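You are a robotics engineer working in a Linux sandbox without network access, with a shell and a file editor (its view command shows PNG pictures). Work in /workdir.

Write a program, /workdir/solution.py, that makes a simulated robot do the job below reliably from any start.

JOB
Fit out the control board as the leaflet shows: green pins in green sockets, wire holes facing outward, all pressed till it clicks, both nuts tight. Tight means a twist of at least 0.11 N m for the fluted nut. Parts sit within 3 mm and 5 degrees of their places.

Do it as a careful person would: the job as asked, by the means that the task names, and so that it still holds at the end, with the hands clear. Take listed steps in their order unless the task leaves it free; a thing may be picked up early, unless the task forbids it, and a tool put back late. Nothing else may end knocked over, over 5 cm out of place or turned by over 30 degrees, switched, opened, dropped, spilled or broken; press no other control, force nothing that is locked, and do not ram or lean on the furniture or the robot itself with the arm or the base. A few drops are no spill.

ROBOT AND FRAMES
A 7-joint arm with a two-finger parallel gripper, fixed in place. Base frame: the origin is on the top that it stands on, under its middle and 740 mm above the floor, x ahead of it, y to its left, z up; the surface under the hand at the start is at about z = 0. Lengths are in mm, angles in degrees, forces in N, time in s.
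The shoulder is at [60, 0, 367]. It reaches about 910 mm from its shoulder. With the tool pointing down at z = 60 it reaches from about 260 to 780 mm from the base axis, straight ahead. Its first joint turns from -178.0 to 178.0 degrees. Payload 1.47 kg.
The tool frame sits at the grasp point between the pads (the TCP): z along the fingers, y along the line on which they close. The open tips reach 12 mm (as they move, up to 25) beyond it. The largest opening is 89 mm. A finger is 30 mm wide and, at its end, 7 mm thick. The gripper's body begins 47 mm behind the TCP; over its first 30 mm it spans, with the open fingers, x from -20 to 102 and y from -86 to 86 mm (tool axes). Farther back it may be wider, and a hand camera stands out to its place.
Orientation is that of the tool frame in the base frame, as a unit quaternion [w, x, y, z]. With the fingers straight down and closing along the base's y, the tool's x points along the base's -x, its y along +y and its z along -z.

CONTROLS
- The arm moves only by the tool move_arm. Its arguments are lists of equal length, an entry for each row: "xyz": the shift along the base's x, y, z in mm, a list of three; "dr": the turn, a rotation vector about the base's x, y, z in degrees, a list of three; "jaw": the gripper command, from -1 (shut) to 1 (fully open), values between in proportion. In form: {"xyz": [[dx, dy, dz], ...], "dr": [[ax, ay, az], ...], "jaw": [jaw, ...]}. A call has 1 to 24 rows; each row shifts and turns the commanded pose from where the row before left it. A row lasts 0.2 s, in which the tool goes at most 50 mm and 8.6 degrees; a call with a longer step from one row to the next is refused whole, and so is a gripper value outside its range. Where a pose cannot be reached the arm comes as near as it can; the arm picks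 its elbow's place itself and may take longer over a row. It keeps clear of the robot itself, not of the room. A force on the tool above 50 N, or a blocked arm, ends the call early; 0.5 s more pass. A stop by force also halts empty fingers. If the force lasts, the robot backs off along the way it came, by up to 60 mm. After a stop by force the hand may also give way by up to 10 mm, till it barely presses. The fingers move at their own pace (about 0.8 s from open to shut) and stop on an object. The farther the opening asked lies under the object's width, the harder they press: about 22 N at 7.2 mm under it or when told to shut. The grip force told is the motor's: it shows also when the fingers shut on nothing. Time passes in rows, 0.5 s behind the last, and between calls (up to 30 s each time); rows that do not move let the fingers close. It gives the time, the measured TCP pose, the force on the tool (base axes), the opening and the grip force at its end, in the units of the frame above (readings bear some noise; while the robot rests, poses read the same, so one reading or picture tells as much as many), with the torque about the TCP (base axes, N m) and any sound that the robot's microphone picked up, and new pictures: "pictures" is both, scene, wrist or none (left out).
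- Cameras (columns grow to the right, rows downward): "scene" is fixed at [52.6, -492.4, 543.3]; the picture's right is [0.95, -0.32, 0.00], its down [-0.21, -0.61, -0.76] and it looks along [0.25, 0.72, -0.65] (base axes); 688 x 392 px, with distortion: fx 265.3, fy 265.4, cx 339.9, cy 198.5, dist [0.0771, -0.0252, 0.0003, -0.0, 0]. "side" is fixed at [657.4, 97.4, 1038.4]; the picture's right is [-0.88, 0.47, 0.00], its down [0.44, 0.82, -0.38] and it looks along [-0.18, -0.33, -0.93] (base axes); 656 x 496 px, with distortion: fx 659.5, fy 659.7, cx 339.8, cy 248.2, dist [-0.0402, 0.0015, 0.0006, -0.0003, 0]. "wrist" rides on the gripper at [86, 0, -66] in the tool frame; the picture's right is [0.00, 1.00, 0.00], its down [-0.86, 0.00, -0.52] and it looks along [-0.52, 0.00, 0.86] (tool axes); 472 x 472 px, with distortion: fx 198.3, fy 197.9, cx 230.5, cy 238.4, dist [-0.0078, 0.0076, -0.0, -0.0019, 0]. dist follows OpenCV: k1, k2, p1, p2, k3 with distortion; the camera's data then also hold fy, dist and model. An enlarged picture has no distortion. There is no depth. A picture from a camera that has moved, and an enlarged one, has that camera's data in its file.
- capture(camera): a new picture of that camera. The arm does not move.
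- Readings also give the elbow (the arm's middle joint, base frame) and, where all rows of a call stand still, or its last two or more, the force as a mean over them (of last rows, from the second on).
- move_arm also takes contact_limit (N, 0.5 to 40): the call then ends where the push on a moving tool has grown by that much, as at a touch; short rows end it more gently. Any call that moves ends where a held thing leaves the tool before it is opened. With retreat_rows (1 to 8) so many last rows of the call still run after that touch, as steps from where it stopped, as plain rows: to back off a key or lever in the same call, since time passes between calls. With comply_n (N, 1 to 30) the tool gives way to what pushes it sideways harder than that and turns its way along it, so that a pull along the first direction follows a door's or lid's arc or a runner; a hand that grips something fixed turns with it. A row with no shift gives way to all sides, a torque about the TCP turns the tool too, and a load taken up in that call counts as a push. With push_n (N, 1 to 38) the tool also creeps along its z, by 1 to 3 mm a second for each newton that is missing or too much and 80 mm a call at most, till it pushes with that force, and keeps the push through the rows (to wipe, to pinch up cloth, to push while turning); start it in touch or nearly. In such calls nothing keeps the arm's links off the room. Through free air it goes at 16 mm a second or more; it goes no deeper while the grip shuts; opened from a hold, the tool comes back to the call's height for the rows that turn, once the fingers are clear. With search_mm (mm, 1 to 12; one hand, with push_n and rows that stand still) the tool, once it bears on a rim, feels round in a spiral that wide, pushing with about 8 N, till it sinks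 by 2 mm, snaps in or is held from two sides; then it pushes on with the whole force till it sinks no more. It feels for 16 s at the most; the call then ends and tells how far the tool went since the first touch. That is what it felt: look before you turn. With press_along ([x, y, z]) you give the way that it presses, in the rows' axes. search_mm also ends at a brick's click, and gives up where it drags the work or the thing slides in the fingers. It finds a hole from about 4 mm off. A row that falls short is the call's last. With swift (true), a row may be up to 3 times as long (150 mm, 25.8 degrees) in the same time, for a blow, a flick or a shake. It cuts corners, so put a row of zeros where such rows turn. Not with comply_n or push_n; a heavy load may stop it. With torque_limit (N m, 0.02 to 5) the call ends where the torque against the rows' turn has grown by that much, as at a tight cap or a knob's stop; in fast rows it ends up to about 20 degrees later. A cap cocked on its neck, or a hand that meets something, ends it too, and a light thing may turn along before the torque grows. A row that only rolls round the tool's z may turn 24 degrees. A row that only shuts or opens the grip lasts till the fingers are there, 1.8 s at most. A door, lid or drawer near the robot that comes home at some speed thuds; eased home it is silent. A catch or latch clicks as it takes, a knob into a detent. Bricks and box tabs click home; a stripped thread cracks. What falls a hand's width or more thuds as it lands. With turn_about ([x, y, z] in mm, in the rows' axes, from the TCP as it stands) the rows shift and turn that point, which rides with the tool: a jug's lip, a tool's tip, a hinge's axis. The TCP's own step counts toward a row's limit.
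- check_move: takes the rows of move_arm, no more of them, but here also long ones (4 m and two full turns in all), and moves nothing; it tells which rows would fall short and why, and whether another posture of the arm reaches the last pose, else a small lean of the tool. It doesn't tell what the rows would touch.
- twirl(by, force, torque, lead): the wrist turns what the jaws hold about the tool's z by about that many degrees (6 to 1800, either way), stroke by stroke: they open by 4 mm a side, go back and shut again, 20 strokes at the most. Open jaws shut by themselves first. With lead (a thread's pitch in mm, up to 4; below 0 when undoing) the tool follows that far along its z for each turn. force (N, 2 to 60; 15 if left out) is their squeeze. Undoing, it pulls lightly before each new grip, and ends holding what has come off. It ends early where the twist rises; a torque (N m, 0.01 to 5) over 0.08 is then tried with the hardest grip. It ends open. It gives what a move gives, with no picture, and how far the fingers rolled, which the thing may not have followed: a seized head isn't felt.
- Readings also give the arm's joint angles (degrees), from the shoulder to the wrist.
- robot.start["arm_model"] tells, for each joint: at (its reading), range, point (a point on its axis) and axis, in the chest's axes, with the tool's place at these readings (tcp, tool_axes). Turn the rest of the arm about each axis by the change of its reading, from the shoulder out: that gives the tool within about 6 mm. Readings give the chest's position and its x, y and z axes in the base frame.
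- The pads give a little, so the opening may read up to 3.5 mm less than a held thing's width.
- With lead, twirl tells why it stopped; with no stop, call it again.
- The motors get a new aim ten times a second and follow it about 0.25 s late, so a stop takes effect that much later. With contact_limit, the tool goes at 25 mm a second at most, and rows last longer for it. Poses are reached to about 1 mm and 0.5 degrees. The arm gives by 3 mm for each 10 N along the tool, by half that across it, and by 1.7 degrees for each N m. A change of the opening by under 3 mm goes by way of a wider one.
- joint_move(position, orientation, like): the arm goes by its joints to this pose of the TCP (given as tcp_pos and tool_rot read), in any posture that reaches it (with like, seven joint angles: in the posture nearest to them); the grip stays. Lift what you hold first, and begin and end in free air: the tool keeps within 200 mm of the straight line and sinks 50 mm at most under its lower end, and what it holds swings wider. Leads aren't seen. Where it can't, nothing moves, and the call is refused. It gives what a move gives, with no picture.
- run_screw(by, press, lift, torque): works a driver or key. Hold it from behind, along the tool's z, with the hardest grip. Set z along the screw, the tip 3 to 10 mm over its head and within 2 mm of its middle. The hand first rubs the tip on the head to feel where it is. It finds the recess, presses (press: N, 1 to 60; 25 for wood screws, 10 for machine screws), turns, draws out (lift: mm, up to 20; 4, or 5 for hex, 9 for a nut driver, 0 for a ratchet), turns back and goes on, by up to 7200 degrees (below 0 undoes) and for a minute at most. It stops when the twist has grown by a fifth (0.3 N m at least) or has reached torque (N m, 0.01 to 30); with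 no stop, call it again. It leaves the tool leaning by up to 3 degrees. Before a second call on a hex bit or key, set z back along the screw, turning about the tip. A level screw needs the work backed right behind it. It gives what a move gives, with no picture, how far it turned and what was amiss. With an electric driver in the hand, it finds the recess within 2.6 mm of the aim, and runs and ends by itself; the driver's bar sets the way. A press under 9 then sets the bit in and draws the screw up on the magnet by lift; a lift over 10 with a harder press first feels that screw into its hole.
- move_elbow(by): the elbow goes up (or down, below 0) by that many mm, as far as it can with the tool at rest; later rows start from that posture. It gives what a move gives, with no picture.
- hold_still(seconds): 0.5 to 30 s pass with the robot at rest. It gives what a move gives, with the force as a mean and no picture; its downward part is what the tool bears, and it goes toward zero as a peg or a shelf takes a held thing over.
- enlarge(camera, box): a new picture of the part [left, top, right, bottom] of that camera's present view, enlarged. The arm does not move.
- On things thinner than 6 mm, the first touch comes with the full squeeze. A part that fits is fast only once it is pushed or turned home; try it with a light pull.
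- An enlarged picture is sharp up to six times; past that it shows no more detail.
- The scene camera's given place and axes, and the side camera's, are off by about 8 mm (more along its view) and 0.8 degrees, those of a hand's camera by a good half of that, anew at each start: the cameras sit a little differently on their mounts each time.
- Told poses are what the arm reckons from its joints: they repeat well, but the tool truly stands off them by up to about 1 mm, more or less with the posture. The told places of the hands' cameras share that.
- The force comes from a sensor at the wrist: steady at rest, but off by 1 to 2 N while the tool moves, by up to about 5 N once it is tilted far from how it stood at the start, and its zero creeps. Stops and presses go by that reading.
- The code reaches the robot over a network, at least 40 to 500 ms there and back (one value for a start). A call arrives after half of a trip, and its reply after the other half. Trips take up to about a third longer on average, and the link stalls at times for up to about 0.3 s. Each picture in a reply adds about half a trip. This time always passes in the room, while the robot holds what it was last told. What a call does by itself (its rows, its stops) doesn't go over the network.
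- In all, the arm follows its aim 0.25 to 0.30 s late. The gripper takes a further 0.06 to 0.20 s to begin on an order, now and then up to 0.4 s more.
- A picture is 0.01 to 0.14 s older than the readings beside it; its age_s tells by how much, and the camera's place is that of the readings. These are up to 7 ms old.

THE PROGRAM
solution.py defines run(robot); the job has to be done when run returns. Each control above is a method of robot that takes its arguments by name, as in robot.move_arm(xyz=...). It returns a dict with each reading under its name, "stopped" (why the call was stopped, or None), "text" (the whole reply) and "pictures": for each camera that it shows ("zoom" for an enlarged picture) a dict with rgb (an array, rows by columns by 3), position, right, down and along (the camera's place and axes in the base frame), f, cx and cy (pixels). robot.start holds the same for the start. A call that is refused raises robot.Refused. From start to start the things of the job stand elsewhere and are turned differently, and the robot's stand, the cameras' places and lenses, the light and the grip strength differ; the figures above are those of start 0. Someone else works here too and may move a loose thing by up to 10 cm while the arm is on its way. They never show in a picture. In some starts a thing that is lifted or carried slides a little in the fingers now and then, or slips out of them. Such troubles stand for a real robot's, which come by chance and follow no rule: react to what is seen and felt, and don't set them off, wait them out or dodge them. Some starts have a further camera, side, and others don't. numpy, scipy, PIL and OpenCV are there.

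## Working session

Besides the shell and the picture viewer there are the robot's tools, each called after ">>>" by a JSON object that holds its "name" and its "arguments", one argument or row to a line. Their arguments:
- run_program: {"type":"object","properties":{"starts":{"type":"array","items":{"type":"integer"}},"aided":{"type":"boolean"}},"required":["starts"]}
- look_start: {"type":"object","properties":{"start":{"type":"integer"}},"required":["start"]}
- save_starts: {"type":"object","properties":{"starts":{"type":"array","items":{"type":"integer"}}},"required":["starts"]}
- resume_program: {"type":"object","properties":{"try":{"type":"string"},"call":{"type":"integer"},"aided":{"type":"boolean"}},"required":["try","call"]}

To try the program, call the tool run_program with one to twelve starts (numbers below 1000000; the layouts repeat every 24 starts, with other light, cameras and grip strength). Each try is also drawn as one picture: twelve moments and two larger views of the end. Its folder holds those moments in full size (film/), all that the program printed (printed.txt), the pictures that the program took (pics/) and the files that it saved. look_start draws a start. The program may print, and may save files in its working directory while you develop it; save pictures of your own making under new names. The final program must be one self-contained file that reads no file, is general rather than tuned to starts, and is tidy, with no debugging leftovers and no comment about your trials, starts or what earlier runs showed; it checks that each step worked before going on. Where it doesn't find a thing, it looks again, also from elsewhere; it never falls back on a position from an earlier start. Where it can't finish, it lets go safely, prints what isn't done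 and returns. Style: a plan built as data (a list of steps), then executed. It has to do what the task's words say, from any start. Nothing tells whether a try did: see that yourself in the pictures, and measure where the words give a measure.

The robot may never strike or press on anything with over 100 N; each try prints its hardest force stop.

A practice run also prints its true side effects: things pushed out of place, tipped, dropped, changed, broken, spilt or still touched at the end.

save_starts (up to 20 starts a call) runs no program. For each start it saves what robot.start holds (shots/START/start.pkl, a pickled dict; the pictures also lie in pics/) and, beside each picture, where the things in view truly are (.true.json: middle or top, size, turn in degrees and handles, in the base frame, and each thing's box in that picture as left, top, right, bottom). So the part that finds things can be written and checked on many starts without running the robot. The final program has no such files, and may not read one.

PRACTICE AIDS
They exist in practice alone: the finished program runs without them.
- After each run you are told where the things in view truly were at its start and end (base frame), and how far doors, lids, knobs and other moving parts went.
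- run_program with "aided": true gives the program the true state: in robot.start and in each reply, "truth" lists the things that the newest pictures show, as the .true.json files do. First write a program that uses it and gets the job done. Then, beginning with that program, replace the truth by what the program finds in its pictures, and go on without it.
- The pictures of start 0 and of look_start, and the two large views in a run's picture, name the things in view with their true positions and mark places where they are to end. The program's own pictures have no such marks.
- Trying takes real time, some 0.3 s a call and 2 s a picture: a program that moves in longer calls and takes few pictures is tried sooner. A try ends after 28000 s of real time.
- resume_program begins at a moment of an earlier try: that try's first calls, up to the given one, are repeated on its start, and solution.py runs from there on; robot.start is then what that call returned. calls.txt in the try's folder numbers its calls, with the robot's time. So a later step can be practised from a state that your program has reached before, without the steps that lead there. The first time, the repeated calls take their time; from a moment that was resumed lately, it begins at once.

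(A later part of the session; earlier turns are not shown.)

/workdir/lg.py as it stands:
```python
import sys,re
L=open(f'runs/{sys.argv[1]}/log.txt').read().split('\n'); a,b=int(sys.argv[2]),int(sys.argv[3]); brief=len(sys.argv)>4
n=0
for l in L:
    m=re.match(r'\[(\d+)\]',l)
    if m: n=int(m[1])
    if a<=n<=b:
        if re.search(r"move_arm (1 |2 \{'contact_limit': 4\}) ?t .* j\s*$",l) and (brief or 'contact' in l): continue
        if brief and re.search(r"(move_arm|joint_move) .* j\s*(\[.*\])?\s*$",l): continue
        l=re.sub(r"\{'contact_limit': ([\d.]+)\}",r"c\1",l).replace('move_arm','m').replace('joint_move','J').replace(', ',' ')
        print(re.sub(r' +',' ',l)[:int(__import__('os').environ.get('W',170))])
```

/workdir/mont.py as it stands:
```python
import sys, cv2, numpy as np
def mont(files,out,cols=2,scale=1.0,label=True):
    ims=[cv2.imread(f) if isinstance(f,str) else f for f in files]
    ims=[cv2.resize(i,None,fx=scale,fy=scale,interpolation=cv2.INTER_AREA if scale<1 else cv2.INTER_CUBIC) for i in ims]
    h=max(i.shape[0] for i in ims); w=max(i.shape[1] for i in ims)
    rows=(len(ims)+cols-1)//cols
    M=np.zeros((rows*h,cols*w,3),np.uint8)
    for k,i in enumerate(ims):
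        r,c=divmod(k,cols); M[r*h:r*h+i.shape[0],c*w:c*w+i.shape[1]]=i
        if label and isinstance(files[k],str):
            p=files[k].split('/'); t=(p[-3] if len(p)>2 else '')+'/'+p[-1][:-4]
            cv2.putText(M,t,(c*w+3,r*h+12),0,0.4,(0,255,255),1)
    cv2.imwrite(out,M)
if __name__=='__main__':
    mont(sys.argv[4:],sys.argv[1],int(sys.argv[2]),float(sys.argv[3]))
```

```bash
cd /workdir && ls runs/028_start2 | grep -E "v09(3[5-9]|4[0-9]|63|65)"; python3 mont.py m.jpg 3 0.9 runs/028_start2/v0935_SPACER.jpg runs/028_start2/v0937_SPACER.jpg runs/028_start2/v0942_SPACER.jpg runs/028_start2/v0947_slide.jpg runs/028_start2/v0963_BOARD.jpg runs/028_start2/v0965_slide.jpg; cat src/d_vision.py src/d_find.py
```

```text
v0935_SPACER.jpg
v0935_s_SPACER.jpg
v0937_SPACER.jpg
v0942_SPACER.jpg
v0947_slide.jpg
v0948_BOARD.jpg
v0963_BOARD.jpg
v0965_slide.jpg
# ---------------------------------------------------------------- pictures

class View:
    """A picture with its pinhole camera; colours are relative to the bench top."""

    def __init__(self, picture, camera, bench):
        self.camera, self.f, self.centre = camera, picture["f"], np.array([picture["cx"], picture["cy"]])
        self.image = cv2.GaussianBlur(picture["rgb"].astype(np.float32), (0, 0), 0.7) / bench.astype(np.float32) + 0.05
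        self.size, self.bench = np.array(self.image.shape[1::-1]), bench

    def moved(self, change):
        view = copy(self)
        view.camera = self.camera @ change
        return view

    def project(self, points):
        local = apply(inv(self.camera), points)
        return self.f * local[..., :2] / np.maximum(local[..., 2:], 1.0) + self.centre

    def rays(self, pixels):
        return np.c_[(pixels - self.centre) / self.f, np.ones(len(pixels))] @ self.camera[:3, :3].T

    def on_level(self, pixels, height):
        rays = self.rays(pixels)
        return self.camera[:3, 3] + rays * (height - self.camera[2, 3]) / np.minimum(rays[:, 2:], -1e-3)

    def depth(self, points):
        return apply(inv(self.camera), points)[..., 2]

    def shows(self, pixels, margin=2):
        return ((pixels >= margin) & (pixels <= self.size - 1 - margin)).all(-1)

    def lookup(self, mask, pixels):
        columns, rows = np.moveaxis(np.clip(np.rint(pixels), 0, self.size - 1).astype(int), -1, 0)
        return mask[rows, columns]

    def sample(self, pixels, blur=0.0):
        pixels = pixels.astype(np.float32)
        image = cv2.GaussianBlur(self.image, (0, 0), blur) if blur > 0.6 else self.image
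        return cv2.remap(image, pixels[..., 0], pixels[..., 1], cv2.INTER_LINEAR, borderMode=cv2.BORDER_REPLICATE)


def trace(scene, source, directions):
    """Depth, colour, normal and index of what rays from a source meet in a scene of (body, pose)."""
    count = len(directions)
    depth, colour, normal, index = np.full(count, np.inf), np.zeros(count, int), np.tile(UP, (count, 1)), np.full(count, -1)
    for k, (body, pose) in enumerate(scene):
        origin, rays = apply(inv(pose), source), directions @ pose[:3, :3]
        offsets = body.centres - origin
        near = (offsets @ rays.T / norm(rays, axis=1)) ** 2 > ((offsets ** 2).sum(1) - body.radii ** 2)[:, None]
        for solid, mask in zip(body.solids, near):
            which = np.flatnonzero(mask)
            if len(which):
                reach, facing = solid.hit(origin, rays[which])
                front = reach < depth[which]
                which = which[front]
                depth[which], colour[which], index[which] = reach[front], solid.colour, k
                normal[which] = facing[front] @ pose[:3, :3].T
    return depth, colour, normal, index


def cast(scene, view, pixels):
    return trace(scene, view.camera[:3, 3], view.rays(pixels))


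Edges = namedtuple("Edges", "segment part points pixels normals contrast")
SHADE_BLIND = np.eye(3) - 0.6 / 3


def visible_edges(body, pose, others, view, step=4.0):
    """Points along the body's visible edges, and the change of colour expected across each."""
    ends = view.project(apply(pose, body.ends))
    along = ends[:, 1] - ends[:, 0]
    length = norm(along, axis=1)
    counts = np.where(length > 1.5, np.clip(np.round(length / step), 1, 200), 0).astype(int)
    segment = np.repeat(np.arange(len(counts)), counts)
    part = (np.arange(len(segment)) - (np.cumsum(counts) - counts)[segment] + 0.5) / counts[segment]
    points = body.ends[segment, 0] + part[:, None] * (body.ends[segment, 1] - body.ends[segment, 0])
    pixels = view.project(apply(pose, points))
    normals = along[segment] @ [[0, 1], [-1, 0]] / length[segment, None]
    edges = [a[view.shows(pixels, 4)] for a in (segment, part, points, pixels, normals)]
    points, pixels, normals = edges[2:]
    probes = np.concatenate([pixels + k * normals for k in (0, -0.4, 0.4, -2.0, 2.0)])
    depth, colour, facing, _ = [a.reshape(5, len(pixels), *a.shape[1:]) for a in cast([(body, pose)] + others, view, probes)]
    bent = (facing[1] * facing[2]).sum(1) < 0.5
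    keep = (depth[0] > view.depth(apply(pose, points)) - 0.3) & ((colour[1] != colour[2]) | bent)
    keep &= (colour[3] == colour[1]) & (colour[4] == colour[2])
    keep &= ((facing[3] * facing[1]).sum(1) > 0.5) & ((facing[4] * facing[2]).sum(1) > 0.5) | (colour[1] != colour[2])
    contrast = (COLOUR_MEANS[colour[2]] - COLOUR_MEANS[colour[1]]) @ SHADE_BLIND
    return Edges(*[a[keep] for a in edges], contrast[keep])


def edge_response(view, edges, reach):
    """How much each place on the edges' normals looks like the expected edge."""
    offsets = np.arange(-reach - 3, reach + 4)
    line = edges.pixels[:, None] + offsets[:, None] * edges.normals[:, None]
    tangent = (edges.normals @ [[0, 1], [-1, 0]])[:, None]
    profile = sum(view.sample(line + k * tangent) for k in (-1.2, 0, 1.2)) / 3
    change = (profile[:, 4:-2] - profile[:, 2:-4]) / ((profile[:, 6:] + profile[:, :-6] + profile[:, 3:-3]) / 3) @ SHADE_BLIND
    size = norm(edges.contrast, axis=1)
    aligned = (change * edges.contrast[:, None]).sum(2) / np.maximum(size, 1e-6)[:, None]
    return np.maximum(np.where(size[:, None] > 0.25, aligned, 0.7 * norm(change, axis=2)), 0)


def edge_peaks(response, expected, spread):
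    """The offset and the weight of the best peak near the expected offset on each line."""
    reach = response.shape[1] // 2
    left, mid, right = response[:, :-2], response[:, 1:-1], response[:, 2:]
    place = np.arange(1 - reach, reach) + 0.5 * (left - right) / np.minimum(left - 2 * mid + right, -1e-6)
    strength = np.where((mid >= left) & (mid > right), mid ** 2 / (mid ** 2 + 0.07 ** 2), 0)
    best = (strength * np.sqrt(mid) * np.exp(-0.5 * ((place - expected[:, None]) / spread) ** 2)).argmax(1)
    rows = np.arange(len(best))
    return np.clip(place[rows, best], -reach, reach), strength[rows, best]


def coarse_change(response, slope, leeway):
    """The motion that lays most edges on peaks, tried out along the ways that show most in the picture."""
    reach, rows = response.shape[1] // 2, np.arange(len(response))[:, None]
    strength = cv2.GaussianBlur((response / (response + 0.15)).astype(np.float32), (2 * reach + 1, 1), reach / 12)
    strength = np.pad(strength - strength.mean(1, keepdims=True), ((0, 0), (1, 1)))
    _, sizes, ways = np.linalg.svd(slope * leeway, full_matrices=False)
    spans = np.minimum(2.0, 0.6 * reach * np.sqrt(len(slope)) / np.maximum(sizes, 1e-9))
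    change, grid = np.zeros(6), np.linspace(-1, 1, 21)
    for pair, part in (([0, 1], 1.0), ([2, 3], 0.6), ([0, 1], 0.5), ([2, 3], 0.3)):
        trials = change + np.array(list(product(grid, grid))) @ (part * spans[pair, None] * ways[pair] * leeway)
        offsets = np.clip(np.rint(slope @ trials.T).astype(int) + reach + 1, 0, 2 * reach + 2)
        change = trials[(strength[rows, offsets].mean(0) - 0.005 * ((trials / leeway) ** 2).sum(1)).argmax()]
    return change


Fit = namedtuple("Fit", "pose quality information")


def fit_pose(body, pose, view, leeway, others=(), reaches=(12, 6, 4)):
    """Moves a body till its edges lie on the picture's; leeway tells how far it may shift along and turn about each axis."""
    frame = shift(*apply(pose, body.middle))
    local, moved, prior = inv(frame) @ pose, np.zeros(6), np.diag(np.array(leeway, float) ** -2)
    for reach in reaches:
        pose = frame @ motion(moved) @ local
        edges = visible_edges(body, pose, list(others), view)
        if len(edges.points) < 12:
            return Fit(pose, 0.0, np.zeros((6, 6)))
        response = edge_response(view, edges, reach)
        nudged = [view.project(apply(frame @ motion(moved + 0.01 * unit) @ local, edges.points)) for unit in np.eye(6)]
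        slope = np.stack([((p - edges.pixels) * edges.normals).sum(1) / 0.01 for p in nudged], 1)
        change = coarse_change(response, slope, np.array(leeway, float)) if reach > 5 else np.zeros(6)
        for spread in np.geomspace(max(3.0, reach / 3), max(1.5, reach / 6), 6):
            found, strength = edge_peaks(response, slope @ change, spread)
            weight = strength / (1 + (2.5 * (found - slope @ change) / spread) ** 2) ** 2
            information = 0.15 * (slope.T * weight) @ slope
            change = np.linalg.solve(information + prior, 0.15 * (slope.T * weight) @ found - prior @ moved)
        moved = moved + change
    tolerance = max(1.0, 0.22 * view.f / view.depth(frame[:3, 3]))
    quality = np.mean(strength * np.exp(-0.5 * ((found - slope @ change) / tolerance) ** 2))
    return Fit(frame @ motion(moved) @ local, quality, information)


def shows_own_colour(colour, normal):
    """White and metal take on the colour of what is round them, unless they face upward."""
    return (normal[:, 2] > 0.6) | ~np.isin(colour, [COLOUR_NAMES.index("white"), COLOUR_NAMES.index("metal")])


def agreement(body, pose, view, others=()):
    """How well the picture's colours bear out the body at this pose, and over what area in mm²."""
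    corners = view.project(apply(pose, body.points))
    low, high = np.maximum(corners.min(0), 0), np.minimum(corners.max(0), view.size - 1)
    if (high - low < 4).any():
        return -1.0, 0.0
    step = (high - low).max() / 64
    pixels = np.mgrid[low[0]:high[0]:step, low[1]:high[1]:step].reshape(2, -1).T
    depth, colour, normal, index = cast([(body, pose)] + list(others), view, pixels)
    own = (index == 0) & shows_own_colour(colour, normal)
    if own.sum() < 20:
        return -1.0, 0.0
    evidence = colour_evidence(view.sample(pixels[None, own])[0])
    return evidence[np.arange(own.sum()), colour[own]].mean(), ((step * depth[own] / view.f) ** 2).sum()


def slide_by_colour(body, poses, view, within):
    """Slides each pose over the bench to where the colours suit it best; the best come first."""
    middle = apply(poses[0], body.middle)
    scale = view.f / view.depth(middle)
    cells, spare = 20, int(np.ceil(within / body.radius * 18))
    step, centre = body.radius * scale / 18, view.project(middle)
    wide = centre + step * np.mgrid[-cells - spare:cells + spare + 1, -cells - spare:cells + spare + 1].T
    evidence = colour_evidence(view.sample(wide, step / 2)) * view.shows(wide, 0)[..., None]
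    window = wide[spare:-spare, spare:-spare].reshape(-1, 2)
    ranked = []
    for pose in poses:
        _, colour, normal, index = cast([(body, pose)], view, window)
        own, score = (index == 0) & shows_own_colour(colour, normal), np.zeros((2 * spare + 1,) * 2, np.float32)
        for k in np.unique(colour[own]):
            stencil = (own & (colour == k)).astype(np.float32).reshape(2 * cells + 1, -1)
            score += cv2.matchTemplate(np.ascontiguousarray(evidence[..., k]), stencil, cv2.TM_CCORR)
        _, best, _, place = cv2.minMaxLoc(score)
        ends = view.on_level(centre + step * np.array([[spare, spare], place]) - step * spare, middle[2])
        ranked.append((best, shift(*(ends[1] - ends[0])) @ pose))
    return [pose for _, pose in sorted(ranked, key=lambda entry: -entry[0])]


class Sighting(namedtuple("Sighting", "pose quality agreement area")):
    """A fitted pose, with how well the edges and the colours bear it out."""

    def merit(self):
        return self.quality + 0.3 * self.agreement

    def support(self):
        return max(self.agreement, 0) * self.area * (0.3 + self.quality)

    def is_convincing(self):
        return self.merit() > 0.6 and self.agreement > 0.12


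def sight(body, pose, view, leeway, others=(), slack=2.5):
    """Fits a body whose edges are expected within so many mm, and rates the result."""
    reach = int(np.clip(slack * view.f / view.depth(apply(pose, body.middle)), 5, 60))
    reaches = [r for r in (reach, reach // 2, reach // 4) if r > 4] + [4]
    fit = fit_pose(body, pose, view, leeway, others, reaches)
    return Sighting(fit.pose, fit.quality, *agreement(body, fit.pose, view, others))


def unlike(poses, count):
    """The first so many poses that are turned well away from each other."""
    chosen = []
    for pose in poses:
        if len(chosen) < count and all(norm(six_of(inv(other) @ pose)[3:]) > 25 for other in chosen):
            chosen.append(pose)
    return chosen


def search(body, rests, view, near, within, others=(), sag=0.5):
    """Finds a body that lies in one of its resting poses, turned any way, near a place on the bench."""
    trials = [shift(*near[:2]) @ turn(z=yaw) @ rest for rest in rests for yaw in range(0, 360, 15)]
    sightings = []
    for lead in unlike(slide_by_colour(body, trials, view, within), 2 + len(rests)):
        finer = [turned_about(apply(lead, body.middle), z=angle) @ lead for angle in (-9, -6, -3, 0, 3, 6, 9)]
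        pose = slide_by_colour(body, finer, view, body.radius / 6)[0]
        sightings.append(sight(body, pose, view, [5, 5, sag, 0.5, 0.5, 8], others, body.radius / 25 + 1.5))
    return max(sightings, key=Sighting.support)


def painted_over(view, scene):
    """The view with the bench's colour in place of all that the scene explains."""
    _, colour, _, index = cast(scene, view, np.mgrid[0:view.size[0]:2.0, 0:view.size[1]:2.0].T.reshape(-1, 2))
    due = np.where(index < 0, 0, colour).reshape(-1, (view.size[0] + 1) // 2)
    evidence, plain = colour_evidence(view.image), copy(view)
    plain.image = view.image.copy()
    for k in np.unique(due[due > 0]):
        near = cv2.resize(cv2.dilate((due == k).astype(np.uint8), np.ones((5, 5))), view.size.tolist()) > 0
        plain.image[near & (evidence[..., k] > evidence.max(-1) - 0.25)] = np.exp(COLOUR_MEANS[0])
    return plain


def relief(scene, low, high, spacing):
    """A grid of points on the top of the scene or the bench, between two corners."""
    grid, source = np.mgrid[low[0]:high[0]:spacing, low[1]:high[1]:spacing, 0:1][..., 0].transpose(1, 2, 0), low + 1e5 * UP
    depth = trace(scene, source, grid.reshape(-1, 3) - source)[0].reshape(grid.shape[:2])
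    return grid + np.maximum(source[2] * (1 - depth), BENCH_TOP)[..., None] * UP


def settled(body, pose, view, scene):
    """Moves a body along the line of sight till it rests on the scene or the bench."""
    ray = view.camera[:3, 3] - apply(pose, body.middle)
    ray, points = ray / ray[2], apply(pose, thinned(body.outline, 2.5))
    rises = BENCH_TOP - points[:, 2].min() + np.arange(0, 75, 0.5)
    points = points + rises[:, None, None] * ray
    low = points.min((0, 1)) - 2
    heights = ndimage.minimum_filter(relief(scene, low, points.max((0, 1)) + 2, 1.0)[..., 2], 3)
    sunk = heights[tuple(np.rint(points - low).astype(int).T[:2])].T > points[..., 2] + 0.3
    return shift(*rises[sunk.sum(1).argmin()] * ray) @ pose


def search_askew(body, view, near, within, scene):
    """Finds a body that lies any way near a point, on or against the things of a scene."""
    downs = [apply(turn(z=137.5 * k), [np.sqrt(1 - z * z), 0, z]) for k, z in enumerate(np.linspace(-1, 1, 70))]
    trials = [shift(*near) @ turn(z=yaw) @ facing_down(down) @ shift(*-body.middle) for down in downs for yaw in range(0, 360, 20)]
    sightings = []
    for pose in unlike(slide_by_colour(body, trials, painted_over(view, scene), within), 24):
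        for leeway in ([3, 3, 0.5, 12, 12, 12], [2, 2, 0.3, 4, 4, 4]):
            sighting = sight(body, settled(body, pose, view, scene), view, leeway, scene)
            pose = sighting.pose
        sightings.append(sighting)
    return max(sightings, key=Sighting.support)


Marks = namedtuple("Marks", "points normals")


def edge_marks(body, pose, view, fingers, tool):
    """Those edges of a held body that show clearly and well away from the fingers, in the tool's frame."""
    edges = visible_edges(body, pose, [(fingers, tool)], view)
    if not len(edges.points):
        return Marks(edges.points, edges.normals)
    found, strength = edge_peaks(edge_response(view, edges, 6), np.zeros(len(edges.points)), 3.0)
    pixels, depth = edges.pixels + found[:, None] * edges.normals, view.depth(apply(pose, edges.points))
    clear = np.all([cast([(body, pose), (fingers, tool)], view, pixels + [aside, 0])[3] != 1 for aside in (-7, 7)], axis=0)
    points = apply(inv(tool), view.camera[:3, 3] + view.rays(pixels) * depth[:, None])
    return Marks(points[clear & (strength > 0.5)], edges.normals[clear & (strength > 0.5)])


def slide_of(marks, view, tool):
    """The motion between the pads that lays the marks best on the picture's edges, and how much better than none."""
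    middle, logs = marks.points.mean(0), np.log(view.image) @ SHADE_BLIND.astype(np.float32)
    ray = (middle - apply(inv(tool), view.camera[:3, 3])) * [1, 0, 1]
    ways = np.array([np.cross(ray, [0, 1, 0]), ray]) / norm(ray)

    def merits(image, pitch, shifts):
        slides = shifts @ ways
        pixels = view.project(apply(tool, apply(turned_about(middle, y=pitch), marks.points) + slides[:, None]))
        sides = [cv2.remap(image, (pixels + k * marks.normals).astype(np.float32), None, cv2.INTER_LINEAR, borderMode=cv2.BORDER_REPLICATE)
                 for k in (-6, -2, 2, 6)]
        steps = norm(np.diff(sides, axis=0), axis=-1)
        peaks = np.maximum(steps[1] - 0.25 * (steps[0] + steps[2]), 0)
        return (peaks / (peaks + 0.08)).mean(1) - 0.004 * norm(slides, axis=1) - 0.012 * np.abs(slides[:, 0]) - 0.002 * abs(pitch)

    best = np.zeros(3)
    for blur, strides, counts in ((2.0, [0.3, 1.5, 2.0], [24, 4, 14]), (1.0, [0.08, 0.3, 0.5], [6, 6, 5])):
        image = cv2.GaussianBlur(logs, (0, 0), blur)
        across, along, pitches = [at + stride * np.arange(-count, count + 1) for at, stride, count in zip(best, strides, counts)]
        shifts = np.array(list(product(across, along)))
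        table = np.array([merits(image, pitch, shifts) for pitch in pitches])
        row, column = np.unravel_index(table.argmax(), table.shape)
        best = np.r_[shifts[column], pitches[row]]
    return shift(*best[:2] @ ways) @ turned_about(middle, y=best[2]), table.max() - merits(image, 0, np.zeros((1, 2)))[0]
```

View /workdir/m.jpg

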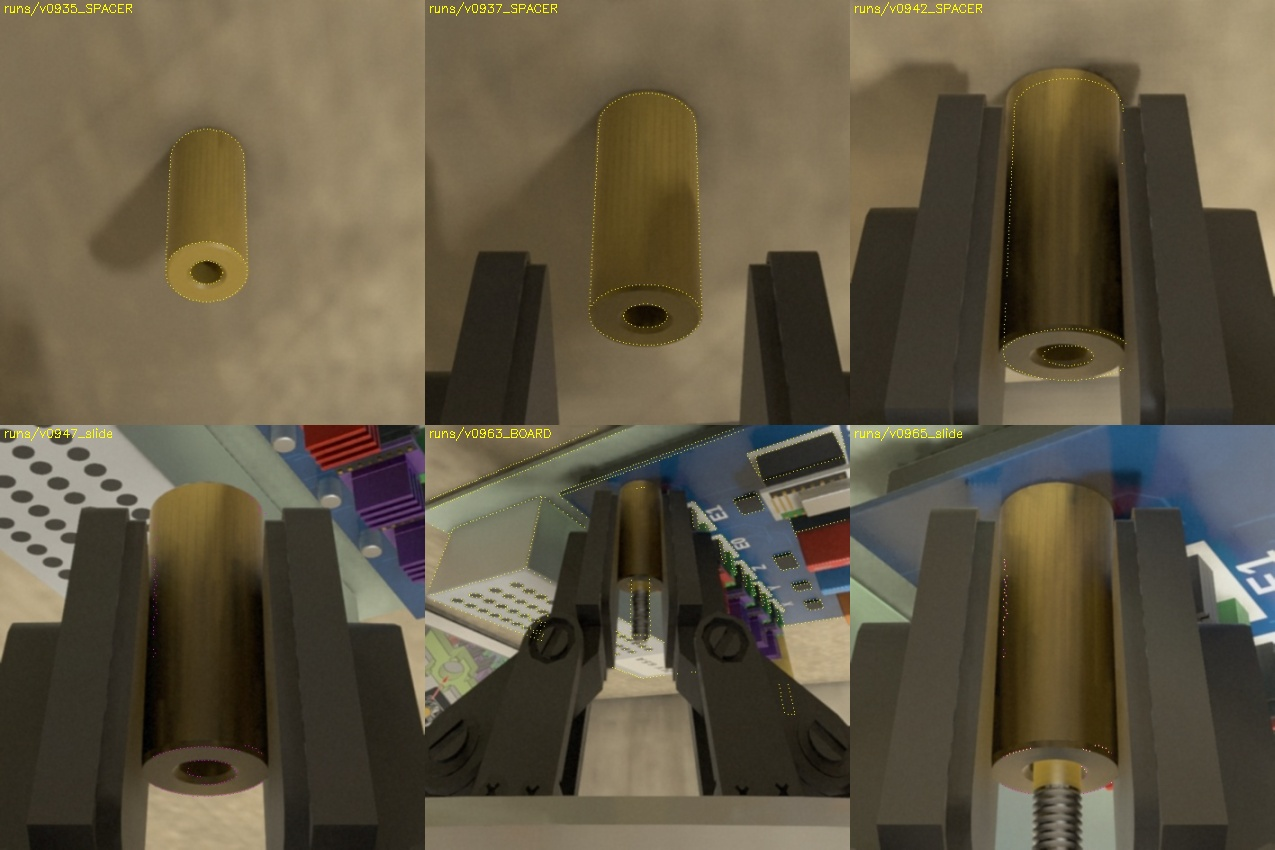

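```bash
cd /workdir && W=190 python3 lg.py 028_start2 587 690 | grep -v "sight BOARD"
```

```text
[587] sight BLUE_FUSE d [ 0.92 -0.42 0. ] [ 0. -0. -0.06] q 0.79 a 0.80
[587] search BLUE_FUSE 1 at [210.7 479.59 42.68] yaw -126 tilt 90 q 0.80 a 0.80 0.2s
[587] sight BLUE_FUSE d [ 0.03 -0.26 0.51] [ 0.35 -0.5 -0.06] q 0.81 a 0.79
[587] -- look_again TRUE flat fuse d [-1.7 -0.63 -0.6 ] yaw -138.0 tilt 90 1s
[587] -- set_down 14s
[587] -- choose fuse in 15A: at [210.7 479.63 42.6 ] lean 60/30 w 18.8 cost 3.9 0s
[588] J t 915.3 [221.3 397.8 108.3] F [0.5 -0.2 -0.6] w 26.0 0.1 j [ 72 22 -19 151 131 59 -168] 
[589] m 1 t 916.3 [221.3 397.9 108.3] F [0.4 -0.3 -0.4] w 26.0 0.2 j 
[590] m 1 t 917.3 [221.3 397.9 108.3] F [0.5 -0.3 -0.5] w 26.0 0.1 j 
[592] sight BLUE_FUSE d [-0.22 0.15 0. ] [0. 0. 0.3] q 0.68 a 0.87
[592] search BLUE_FUSE 1 at [209.55 480.37 42.78] yaw -73 tilt 90 q 0.68 a 0.87 0.2s
[592] sight BLUE_FUSE d [ 0.04 -0.48 0.9 ] [ 0.24 -0.22 -0.12] q 0.70 a 0.88
[592] -- look_again TRUE flat fuse d [-0.54 -1.42 -0.67] yaw -138.0 tilt 90 1s
[593] m 12 c4 t 921.9 [215.9 431.5 66.7] F [0.4 -0.1 -0.3] w 26.0 0.0 j 
[594] sight BLUE_FUSE d [-0.46 0.03 0. ] [ 0. -0. -0.4] q 0.65 a 0.87
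[594] -- look_again TRUE flat fuse d [-0.08 -1.46 -0.67] yaw -138.0 tilt 90 1s
[595] m 7 c4 t 924.6 [212.4 456.7 55.4] F [0.3 0.0 -0.3] w 26.0 0.0 j 
[597] m 6 c2.5 t 927.8 [211.4 457.8 54.2] F [0.5 0.0 -0.2] w 26.0 0.0 j 
[598] m 1 t 929.7 [211.3 457.8 54.1] F [0.6 0.1 -0.2] w 18.8 28.3 j 
[599] sight BLUE_FUSE d [0.08 0.04 0. ] [ 0. -0. 0.02] q 0.56 a 0.68
[599] -- close_on vs plan [-1.66 0.1 -0.96 0.02 -0.08 -0.01] marks 121 z 42.7 TRUE flat fuse d [ 0.05 -1.34 -0.67] yaw 174.0 tilt 90 4s
[600] m 6 c8 t 932.3 [211.5 458.1 73.7] F [0.4 0.3 -0.6] w 18.8 28.2 j 
[601] m 6 t 934.3 [219.1 399.1 109.8] F [0.5 0.2 -0.3] w 18.8 27.8 j 
[602] J t 939.5 [232.9 327.7 285.1] F [0.4 0.2 -0.6] w 18.8 27.5 j [ 60 -16 2 141 1 55 -1] 
[603] m 1 t 940.5 [232.5 327.7 284.8] F [0.5 0.1 -0.8] w 18.8 27.6 j 
[604] J t 944.0 [228.0 341.5 129.5] F [0.3 0.2 -0.4] w 18.8 28.0 j [-19 33 83 158 60 -16 75] 
[605] m 1 t 945.0 [227.9 341.4 129.3] F [0.4 0.1 -0.4] w 18.8 27.2 j 
[606] slide [-0.58 0. 0.7 ] pitch -7.0 gain 0.218 n 121 0.2s
[606] -- check_hold SLID [-0.54 0. 0.64][-0. -7. 0.] TRUE flat fuse d [-1.57 -1.71 0.32] yaw 97.0 tilt 0 1s
[608] m 16 c4 t 950.5 [222.0 375.8 64.6] F [0.6 0.1 -0.6] w 18.8 28.3 j 
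[609] slide [-0.36 0. 0.48] pitch -6.5 gain 0.209 n 121 0.3s
[609] -- check_hold SLID [-0.33 0. 0.43][-0. -6.5 0. ] TRUE flat fuse d [-1.98 -0.98 0.38] yaw 97.0 tilt 8 1s
[614] -- line_up home 50.1 11s
[615] m 19 c9 t 961.2 [223.7 377.7 49.8] F [0.6 -0.1 1.2] w 18.8 28.0 j stopped in row 19: TOUCH 
[616] m 1 t 962.2 [223.7 377.7 49.9] F [0.6 0.2 0.4] w 18.8 27.7 j 
[617] slide [0.15 0. 0.17] pitch -4.5 gain 0.194 n 44 0.1s
[617] -- check_hold SLID [-0.36 -0. 0.57][ 0. -4.5 0. ] TRUE flat fuse d [-1.67 -1.44 0.9 ] yaw 97.0 tilt 6 1s
[618] m 1 t 963.7 [223.7 377.7 50.0] F [0.7 -0.4 1.0] w 18.8 28.1 j 
[619] slide [0.15 0. 0.17] pitch -4.5 gain 0.196 n 44 0.1s
[619] -- check_hold SLID [-0.36 -0. 0.57][ 0. -4.5 0. ] TRUE flat fuse d [-1.66 -1.54 0.91] yaw 97.0 tilt 6 1s
[620] m 1 t 965.4 [223.7 377.7 49.9] F [0.5 0.0 -0.5] w 26.0 0.0 j 
[621] m 7 c8 t 967.6 [224.5 367.6 72.0] F [0.8 0.2 -0.8] w 26.0 0.0 j 
[622] m 4 t 969.2 [227.2 350.2 134.8] F [0.6 0.1 -0.6] w 26.0 0.1 j 
[623] m 1 t 970.7 [227.2 350.3 134.6] F [0.3 0.0 -0.8] w 0.0 22.4 j 
[624] J t 973.9 [220.9 386.8 151.5] F [0.3 0.1 -0.4] w 0.0 22.7 j [ 65 9 3 140 -1 32 -30] 
[625] m 1 t 974.9 [220.8 386.9 151.5] F [0.3 -0.1 -0.6] w 0.0 22.3 j 
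[627] m 18 c4 t 980.0 [221.2 387.5 71.2] F [0.6 0.2 -0.5] w 0.0 22.9 j 
[630] m 22 c14 t 987.5 [219.8 388.8 61.6] F [1.4 -0.1 1.0] w 0.0 22.3 j stopped in row 21: TOUCH 
[631] m 14 c20 t 990.8 [219.6 389.2 61.5] F [1.2 0.1 2.2] w 0.0 21.9 j stopped in row 13: TOUCH 
[632] m 7 c8 t 993.0 [219.6 387.9 86.0] F [0.5 0.0 -0.7] w 0.0 22.6 j 
[633] m 4 t 994.6 [220.3 389.2 151.2] F [0.7 0.2 -0.9] w 0.0 22.3 j 
[633] !! attempt TROUBLE the part did not click home
[634] J t 996.2 [274.8 436.1 256.2] F [0.3 0.3 -0.6] w 0.0 22.3 j [ 61 0 2 135 0 30 1] 
[635] m 1 t 997.2 [274.3 435.9 255.6] F [0.6 0.2 -0.6] w 0.0 22.1 j 
[636] m 1 t 999.2 [274.8 435.7 255.6] F [0.3 0.1 -0.5] w 88.8 0.0 j 
[637] -- recover 3s
[638] J t 1001.5 [218.3 384.0 152.0] F [0.5 0.2 -0.8] w 88.8 0.1 j [ 62 4 5 153 -2 8 1] 
[639] m 1 t 1002.5 [218.3 383.9 151.9] F [0.6 0.1 -0.6] w 88.8 0.2 j 
[640] m 1 t 1003.5 [218.3 383.9 151.9] F [0.8 -0.1 -0.6] w 88.8 0.0 j 
[643] sight BLUE_FUSE d [ 3.06 -0.42 0. ] [ 0. 0. -1.76] q 0.86 a 0.83
[643] search BLUE_FUSE 1 at [221.98 385.06 20.67] yaw 30 tilt 90 q 0.14 a 0.05 0.2s
[643] sight BLUE_FUSE d [0.25 0.25 0.67] [ 0.59 -1.06 0.07] q 0.91 a 0.83
[643] -- look_again TRUE flat fuse d [-0.08 -0.92 0.32] yaw 95.0 tilt 0 1s
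[643] -- standing_in False 4s
[643] -- choose fuse in 15A: at [223.08 387.92 27.68] lean 0/0 w 18.8 cost 0.5 0s
[644] J t 1009.5 [223.4 388.0 141.0] F [0.8 0.0 -0.7] w 88.8 0.2 j [ 67 11 0 139 0 30 152] 
[645] m 1 t 1010.6 [223.4 387.8 140.9] F [0.7 0.2 -0.6] w 88.8 0.0 j 
[646] m 1 t 1012.2 [223.4 387.8 140.8] F [0.8 0.3 -0.5] w 25.6 0.0 j 
[648] sight BLUE_FUSE d [-0.05 0.21 0. ] [-0. -0. 0.03] q 0.87 a 0.82
[648] search BLUE_FUSE 1 at [231.19 388.25 20.72] yaw 167 tilt 90 q 0.22 a 0.27 0.2s
[648] sight BLUE_FUSE d [ 0.05 -0.57 1.08] [-0.32 0.45 0.11] q 0.92 a 0.82
[648] -- look_again TRUE flat fuse d [-1.24 -0.37 0.28] yaw 95.0 tilt 0 1s
[649] m 14 c4 t 1017.3 [222.6 386.7 78.0] F [0.3 0.2 -0.4] w 25.6 0.0 j 
[650] sight BLUE_FUSE d [0.21 0.58 0. ] [-0. 0. -0.08] q 0.70 a 0.75
[650] -- look_again TRUE flat fuse d [-1.45 -0.94 0.28] yaw 95.0 tilt 0 1s
[651] m 6 c4 t 1019.8 [223.5 387.8 53.8] F [0.3 0.2 -0.6] w 25.6 0.1 j 
[654] m 5 c2.5 t 1024.0 [224.7 387.9 51.0] F [0.4 0.2 -0.6] w 25.6 0.1 j 
[655] m 1 t 1025.4 [224.3 387.9 51.1] F [-1.3 0.1 -0.1] w 18.8 20.5 j 
[656] sight BLUE_FUSE d [-0.41 -0.19 0. ] [-0. -0. 0.03] q 0.63 a 0.56
[656] -- close_on vs plan [ 0.27 0.43 -0.03 0. 0.14 -0.03] marks 97 z 18.2 TRUE flat fuse d [-1.48 -0.89 0.28] yaw 95.0 tilt 0 4s
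[657] m 6 c8 t 1027.9 [224.6 388.4 71.0] F [0.4 0.3 -1.2] w 18.8 20.3 j 
[658] m 6 t 1029.9 [225.6 387.8 140.2] F [0.7 0.5 -0.8] w 18.8 20.1 j 
[659] J t 1031.0 [220.3 388.4 140.1] F [0.6 0.0 -0.6] w 18.8 20.5 j [ 67 11 0 139 0 30 150] 
[660] m 1 t 1032.0 [220.5 388.6 140.3] F [0.4 0.2 -0.8] w 18.8 20.7 j 
[661] slide [0.06 0. 0.06] pitch 0.0 gain 0.014 n 97 0.2s
[661] -- check_hold TRUE flat fuse d [-1.13 -1.16 0.07] yaw 97.0 tilt 0 1s
[663] m 17 c4 t 1037.6 [218.6 388.4 65.3] F [0.6 -0.1 -0.5] w 18.8 20.5 j 
[664] slide [0. 0. 0.] pitch 0.5 gain 0.005 n 97 0.2s
[664] -- check_hold TRUE flat fuse d [-1.53 -0.39 -0.19] yaw 97.0 tilt 1 1s
[667] -- line_up home 50.6 9s
[668] m 20 c9 t 1044.5 [220.8 388.3 55.4] F [0.1 -0.2 -0.8] w 18.8 20.8 j stopped in row 12: TOUCH 
[669] m 1 t 1045.5 [220.8 388.3 55.4] F [-0.1 -0.1 -1.0] w 18.8 20.6 j 
[670] slide [0. 0. 0.] pitch 2.0 gain 0.041 n 87 0.2s
[670] -- check_hold TRUE flat fuse d [-1.69 -1.18 -0.07] yaw 97.0 tilt 0 1s
[671] m 1 t 1047.1 [220.8 388.3 55.4] F [-0.3 0.2 -0.9] w 18.8 21.0 j 
[672] slide [0. 0. 0.] pitch 2.0 gain 0.043 n 87 0.2s
[672] -- check_hold TRUE flat fuse d [-1.69 -1.18 -0.07] yaw 97.0 tilt 0 1s
[673] m 1 t 1049.1 [221.1 388.8 55.8] F [0.5 0.2 -0.5] w 26.0 0.0 j 
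[674] m 7 c8 t 1051.3 [221.0 388.5 81.1] F [0.3 0.3 -0.7] w 26.0 0.1 j 
[675] m 4 t 1052.8 [221.1 389.1 145.8] F [0.4 0.2 -0.6] w 26.0 0.1 j 
[676] m 1 t 1054.3 [221.0 389.1 145.6] F [0.4 0.3 -0.5] w 0.0 21.5 j 
[677] J t 1059.0 [221.2 387.7 151.4] F [0.3 0.4 -0.5] w 0.0 21.7 j [ 62 9 6 139 -2 32 -29] 
[678] m 1 t 1060.0 [221.1 387.8 151.4] F [0.3 0.2 -0.6] w 0.0 21.4 j 
[680] m 18 c4 t 1065.1 [220.0 385.9 70.9] F [0.5 0.0 -0.2] w 0.0 21.0 j 
[683] m 23 c14 t 1072.9 [220.7 389.0 61.5] F [0.3 -0.4 1.3] w 0.0 21.7 j stopped in row 23: TOUCH {'heard': 'snap'} 
[684] m 7 c8 t 1075.1 [220.9 388.8 86.4] F [0.5 0.1 -0.4] w 0.0 21.7 j 
[685] m 4 t 1076.7 [221.0 389.0 151.6] F [0.7 0.1 -0.4] w 0.0 21.8 j 
[687] sight BLUE_FUSE d [ 0.21 0.14 -0.43] [ 0.1 0.05 -0.25] q 0.91 a 0.90
[687] -- height_seen -0.4 TRUE flat fuse d [-0. -0.87 -0.68] yaw 97.0 tilt 1 2s
[687] -- attempt DONE fuse in 15A 50s
[687] -- standing_in False 0s
[687] -- choose fuse in 10A: at [102.55 283.83 2.99] lean 60/60 w 19.0 cost 6.8 STAGE 1s
[688] J t 1082.3 [123.1 352.9 81.6] F [0.6 -0.1 -0.6] w 0.0 21.6 j [ 60 56 22 90 -10 98 -166] 
[689] m 1 t 1083.3 [123.2 353.1 81.5] F [0.6 -0.2 -0.3] w 0.0 22.2 j 
[690] m 1 t 1084.7 [123.2 353.1 81.5] F [0.6 -0.1 -0.3] w 26.0 0.1 j 
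```

```bash
cd /workdir && W=190 python3 lg.py 028_start2 395 425 | grep -v "sight BOARD"; grep -n "calib\|survey" runs/028_start2/log.txt | head; cat src/f_eye.py
```

```text
[395] sight GREEN_TERMINAL d [-0.05 0.02 0.33] [-0.03 -0.07 0.2 ] q 0.71 a 0.94
[395] -- height_seen 0.3 flip q 0.71/0.51 a 0.94/0.71 TRUE terminal block d [-0.86 -0.78 -0.49] yaw -83.0 tilt 0 2s
[395] -- attempt DONE terminal block in IN 48s
[395] -- standing_in False 0s
[395] -- choose terminal block in BED: at [ 65.08 221.69 12.09] lean 30/30 w 11.9 cost 2.0 0s
[396] J t 587.5 [63.8 273.7 111.1] F [0.3 0.0 0.0] w 0.0 22.5 j [ 88 13 2 142 -2 55 0] 
[397] m 1 t 589.3 [63.2 272.8 110.9] F [0.3 0.0 -0.2] w 0.0 22.4 j 
[398] m 1 t 590.7 [63.2 272.9 111.0] F [0.3 0.0 -0.2] w 18.8 0.1 j 
[399] sight GREEN_TERMINAL d [-0.62 -1.29 -0. ] [ 0. 0. -0.] q 0.70 a 0.90
[399] search GREEN_TERMINAL 1 at [ 64.45 220.27 11.98] yaw -88 tilt 0 q 0.71 a 0.90 0.2s
[399] sight GREEN_TERMINAL d [ 0.04 -1.52 -1.06] [-1.09 0.09 -0.34] q 0.74 a 0.90
[399] -- look_again flip q 0.70/0.60 a 0.90/0.85 yaw -88 TRUE terminal block d [-0.45 -0.4 -0.09] yaw -89.0 tilt 0 1s
[400] m 14 c4 t 595.1 [62.9 250.6 55.1] F [0.6 0.0 -0.1] w 18.8 0.2 j 
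[401] sight GREEN_TERMINAL d [ 0.35 0.32 -0. ] [0. 0. 0.54] q 0.63 a 0.93
[401] -- look_again flip q 0.66/0.53 a 0.93/0.89 yaw -87 TRUE terminal block d [-0.81 -0.72 -0.09] yaw -89.0 tilt 0 1s
[402] m 7 c4 t 598.0 [64.0 236.5 34.7] F [0.4 0.2 -0.4] w 18.8 0.0 j 
[405] m 9 c2.5 t 602.6 [63.7 237.3 29.5] F [0.2 0.2 0.0] w 18.8 0.1 j stopped in row 7: TOUCH 
[406] m 2 t 603.8 [63.7 237.2 29.5] F [0.3 0.1 -0.1] w 18.8 0.1 j 
[407] m 1 t 605.2 [63.8 237.1 29.5] F [0.4 0.0 -0.2] w 12.0 19.7 j 
[408] sight GREEN_TERMINAL d [ 0.42 -0.14 -0. ] [ 0. 0. -0.01] q 0.52 a 0.62
[408] -- close_on vs plan [-1.8 0.41 -0.38 0.01 0.16 0.01] marks 108 z 0.3 TRUE terminal block d [-0.75 -0.09 0.09] yaw -87.0 tilt 0 5s
[409] m 6 c8 t 607.7 [63.6 237.5 49.4] F [0.3 -0.3 -0.4] w 12.0 19.9 j 
[410] m 6 t 609.7 [61.8 272.9 110.2] F [0.2 0.0 -0.5] w 12.0 20.3 j 
[411] J t 612.0 [205.9 499.8 125.9] F [0.3 0.0 -0.3] w 12.0 19.8 j [ 81 48 -4 80 -7 81 -17] 
[412] m 1 t 613.0 [205.5 499.7 126.2] F [0.1 -0.1 -0.4] w 12.0 20.1 j 
[413] slide [0. 0. 0.] pitch 0.5 gain 0.002 n 108 0.2s
[413] -- check_hold TRUE terminal block d [-1.03 -0.59 -0.59] yaw -83.0 tilt 1 2s
[415] m 16 c4 t 618.5 [210.2 463.5 61.3] F [0.4 -0.4 -0.2] w 12.0 20.0 j 
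[416] slide [0. 0. 0.] pitch -0.5 gain 0.004 n 88 0.2s
[416] -- check_hold TRUE terminal block d [-0.49 0.19 -0.74] yaw -83.0 tilt 0 1s
[418] m 2 c4 t 621.1 [210.2 463.6 61.3] F [0.0 -0.5 0.2] w 12.0 19.5 j stopped in row 2: TOUCH 
[418] !! line_up TROUBLE the hand was stopped: stopped in row 2: the force on the tool changed by as much as was asked; the commanded pose now lies on the row's line as far along as the tool
[418] !! attempt TROUBLE the hand was stopped: stopped in row 2: the force on the tool changed by as much as was asked; the commanded pose now lies on the row's line as far along as the tool
[419] m 16 c8 t 625.1 [210.2 463.7 135.8] F [0.6 0.0 -0.3] w 12.0 19.4 j 
[420] J t 627.2 [61.7 272.9 110.2] F [0.2 -0.5 -0.7] w 12.0 20.0 j [ 88 13 3 142 -2 55 -1] 
[421] m 1 t 628.2 [62.0 273.4 110.1] F [0.2 0.0 -0.5] w 12.0 19.7 j 
[422] slide [0.05 0. 0.06] pitch 0.0 gain 0.006 n 108 0.2s
[422] -- check_hold TRUE terminal block d [-0.69 -0.36 -0.38] yaw -87.0 tilt 0 1s
[423] m 16 c4 t 632.9 [63.6 237.4 50.0] F [0.2 -0.1 -0.3] w 12.0 19.8 j 
[424] m 4 c4 t 634.5 [64.2 238.0 35.0] F [0.0 -0.1 -0.5] w 12.0 19.6 j 
153:[187] -- survey 17 parts, err [-0.59 -2.89  3.29 -0.27  0.22 -0.35] 158s
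# ---------------------------------------------------------------- the hand camera

BOARD = board_body()


def sight_board(pose, view, leeway, others, slack):
    """Fits the board, and makes sure that the fit is not off by one vent of the power supply."""
    best = sight(BOARD, levelled(pose, BOARD_LEVEL), view, leeway, others, slack)
    for rival in [best.pose @ shift(x=side * VENT_PITCH) for side in (-1, 1)]:
        if agreement(BOARD, rival, view, others)[0] > best.agreement:
            best = max(best, sight(BOARD, rival, view, leeway, others), key=Sighting.merit)
    return best


class Eye:
    """The hand camera, with the error of its mount as far as that has been measured."""

    def __init__(self, robot, arm):
        self.robot, self.arm, self.lens = robot, arm, robot.start["pictures"]["wrist"]
        self.mount, self.error, self.bench = inv(arm.pose) @ pose_of_camera(self.lens), np.eye(4), BENCH
        self.width = len(self.lens["rgb"])

    def camera(self, tool):
        return tool @ self.mount @ self.error

    def enlarge(self, centre, half):
        half = np.clip(half, self.width / 12, self.width / 2 - 1)
        centre = np.clip(centre, half, self.width - half)
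        reply = self.robot.enlarge(camera="wrist", box=np.r_[centre - half, centre + half].tolist())
        picture = reply["pictures"]["zoom"]
        self.arm.pose = pose_of_camera(picture) @ inv(self.mount)
        return View(picture, pose_of_camera(picture) @ self.error, self.bench)

    def whole_view(self):
        return self.enlarge(np.full(2, self.width / 2), self.width)

    def hand_mask(self, view):
        mask = np.zeros(view.size[::-1], np.uint8)
        for low, high in hand_boxes(self.arm.opening - 4, self.arm.opening + 4)[:-4]:
            corners = view.project(apply(self.arm.pose, list(product(*zip(low, high)))))
            cv2.fillConvexPoly(mask, cv2.convexHull(corners.astype(np.int32)), 1)
        return cv2.dilate(mask, np.ones((15, 15))) > 0

    def look(self, point, radius):
        """An enlarged picture of what lies within a radius of a point."""
        x, y, depth = apply(inv(self.camera(self.arm.pose)), point)
        scale = self.lens["f"] / max(depth, 20.0)
        return self.enlarge(np.array([self.lens["cx"] + scale * x, self.lens["cy"] + scale * y]), scale * radius)


def solve_mount(sightings, board):
    """The camera's error and the board's pose that best explain sightings of the board and of the fingers.

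    A sighting holds the camera as told, the camera as used, the body, its fit, and its pose if that is known.
    """
    def misfits(unknowns):
        terms = [unknowns / [6, 6, 8, 0.6, 0.6, 0.6, 30, 30, 0.7, 0.1, 0.1, 10]]
        for told, used, body, fit, known in sightings:
            due = used @ inv(told @ motion(unknowns[:6])) @ (board @ motion(unknowns[6:]) if known is None else known)
            misfit = np.r_[apply(due, body.middle) - apply(fit.pose, body.middle), six_of(due @ inv(fit.pose))[3:]]
            play = np.repeat([0.35, 0.08] if known is None else [0.15, 0.2], 3)
            spread = inv(fit.information + 1e-6 * np.eye(6)) + np.diag(play ** 2)
            terms.append(np.linalg.solve(np.linalg.cholesky(spread), misfit))
        return np.concatenate(terms)

    best = least_squares(misfits, np.zeros(12), loss="soft_l1").x
    return motion(best[:6]), board @ motion(best[6:])
```

```bash
cd /workdir && W=190 python3 lg.py 028_start2 724 800 | grep -E "slide|check_hold|close_on|TOUCH|TROUBLE|line_up"; ls runs/028_start2 | grep -E "v0(599|606|609|73[0-9]|74[0-9])"
```

```text
[739] -- close_on vs plan [-1.31 0.05 -1.93 0.08 0. -0.05] marks 162 z 42.7 TRUE flat fuse d [-0.15 -0.89 -0.69] yaw -162.0 tilt 90 4s
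[746] slide [-0.03 0. 0.37] pitch 0.5 gain 0.272 n 162 0.3s
[746] -- check_hold TRUE flat fuse d [-1.45 -1.21 0.11] yaw 97.0 tilt 0 1s
[749] slide [0.03 0. 0.42] pitch 0.0 gain 0.498 n 162 0.3s
[749] -- check_hold TRUE flat fuse d [-2.2 -1.1 0.66] yaw 97.0 tilt 1 1s
[755] -- line_up home 53.1 13s
[756] m 19 c9 t 1194.7 [225.9 363.2 58.9] F [0.5 0.9 -0.3] w 18.8 28.6 j stopped in row 9: TOUCH 
[758] slide [0.02 0. 0.42] pitch 0.0 gain 0.318 n 112 0.2s
[758] -- check_hold TRUE flat fuse d [-2.08 -1.46 0.86] yaw 97.0 tilt 1 1s
[761] slide [0. 0. 0.42] pitch 0.0 gain 0.567 n 51 0.1s
[761] -- check_hold TRUE flat fuse d [-1.98 -1.42 0.15] yaw 97.0 tilt 1 1s
[762] m 8 c4.5 t 1201.5 [226.0 363.0 53.9] F [0.3 0.8 1.0] w 18.8 27.7 j stopped in row 5: TOUCH 
[765] slide [0. 0. 0.42] pitch 0.0 gain 0.569 n 51 0.1s
[765] -- check_hold TRUE flat fuse d [-1.98 -1.63 -0.04] yaw 97.0 tilt 1 1s
[778] m 21 c14 t 1231.2 [223.5 365.2 61.6] F [0.0 -0.2 1.0] w 0.0 21.4 j stopped in row 21: TOUCH 
[779] m 14 c20 t 1234.0 [223.4 365.6 61.6] F [0.2 -0.7 2.1] w 0.0 21.8 j stopped in row 10: TOUCH 
[781] !! attempt TROUBLE the part did not click home
v0599_BLUE_FUSE.jpg
v0606_slide.jpg
v0609_slide.jpg
v0730_BOARD.jpg
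v0731_RED_FUSE.jpg
v0731_s_RED_FUSE.jpg
v0733_RED_FUSE.jpg
v0739_RED_FUSE.jpg
v0746_slide.jpg
v0747_BOARD.jpg
v0749_slide.jpg
```

```bash
cd /workdir && ls runs/028_start2 | grep -E "v0(61|62|75|76|77)" | tr '\n' ' '; R=runs/028_start2; python3 mont.py m.jpg 3 0.9 $R/v0599_BLUE_FUSE.jpg $R/v0606_slide.jpg $R/v0609_slide.jpg $R/v0739_RED_FUSE.jpg $R/v0749_slide.jpg $R/v0750_BOARD.jpg $R/v0610_BOARD.jpg $R/v0763_BOARD.jpg $R/v0643_BLUE_FUSE.jpg
```

```text
v0610_BOARD.jpg v0617_slide.jpg v0619_slide.jpg v0626_BOARD.jpg v0750_BOARD.jpg v0758_slide.jpg v0761_slide.jpg v0763_BOARD.jpg v0765_slide.jpg v0774_BOARD.jpg 
```

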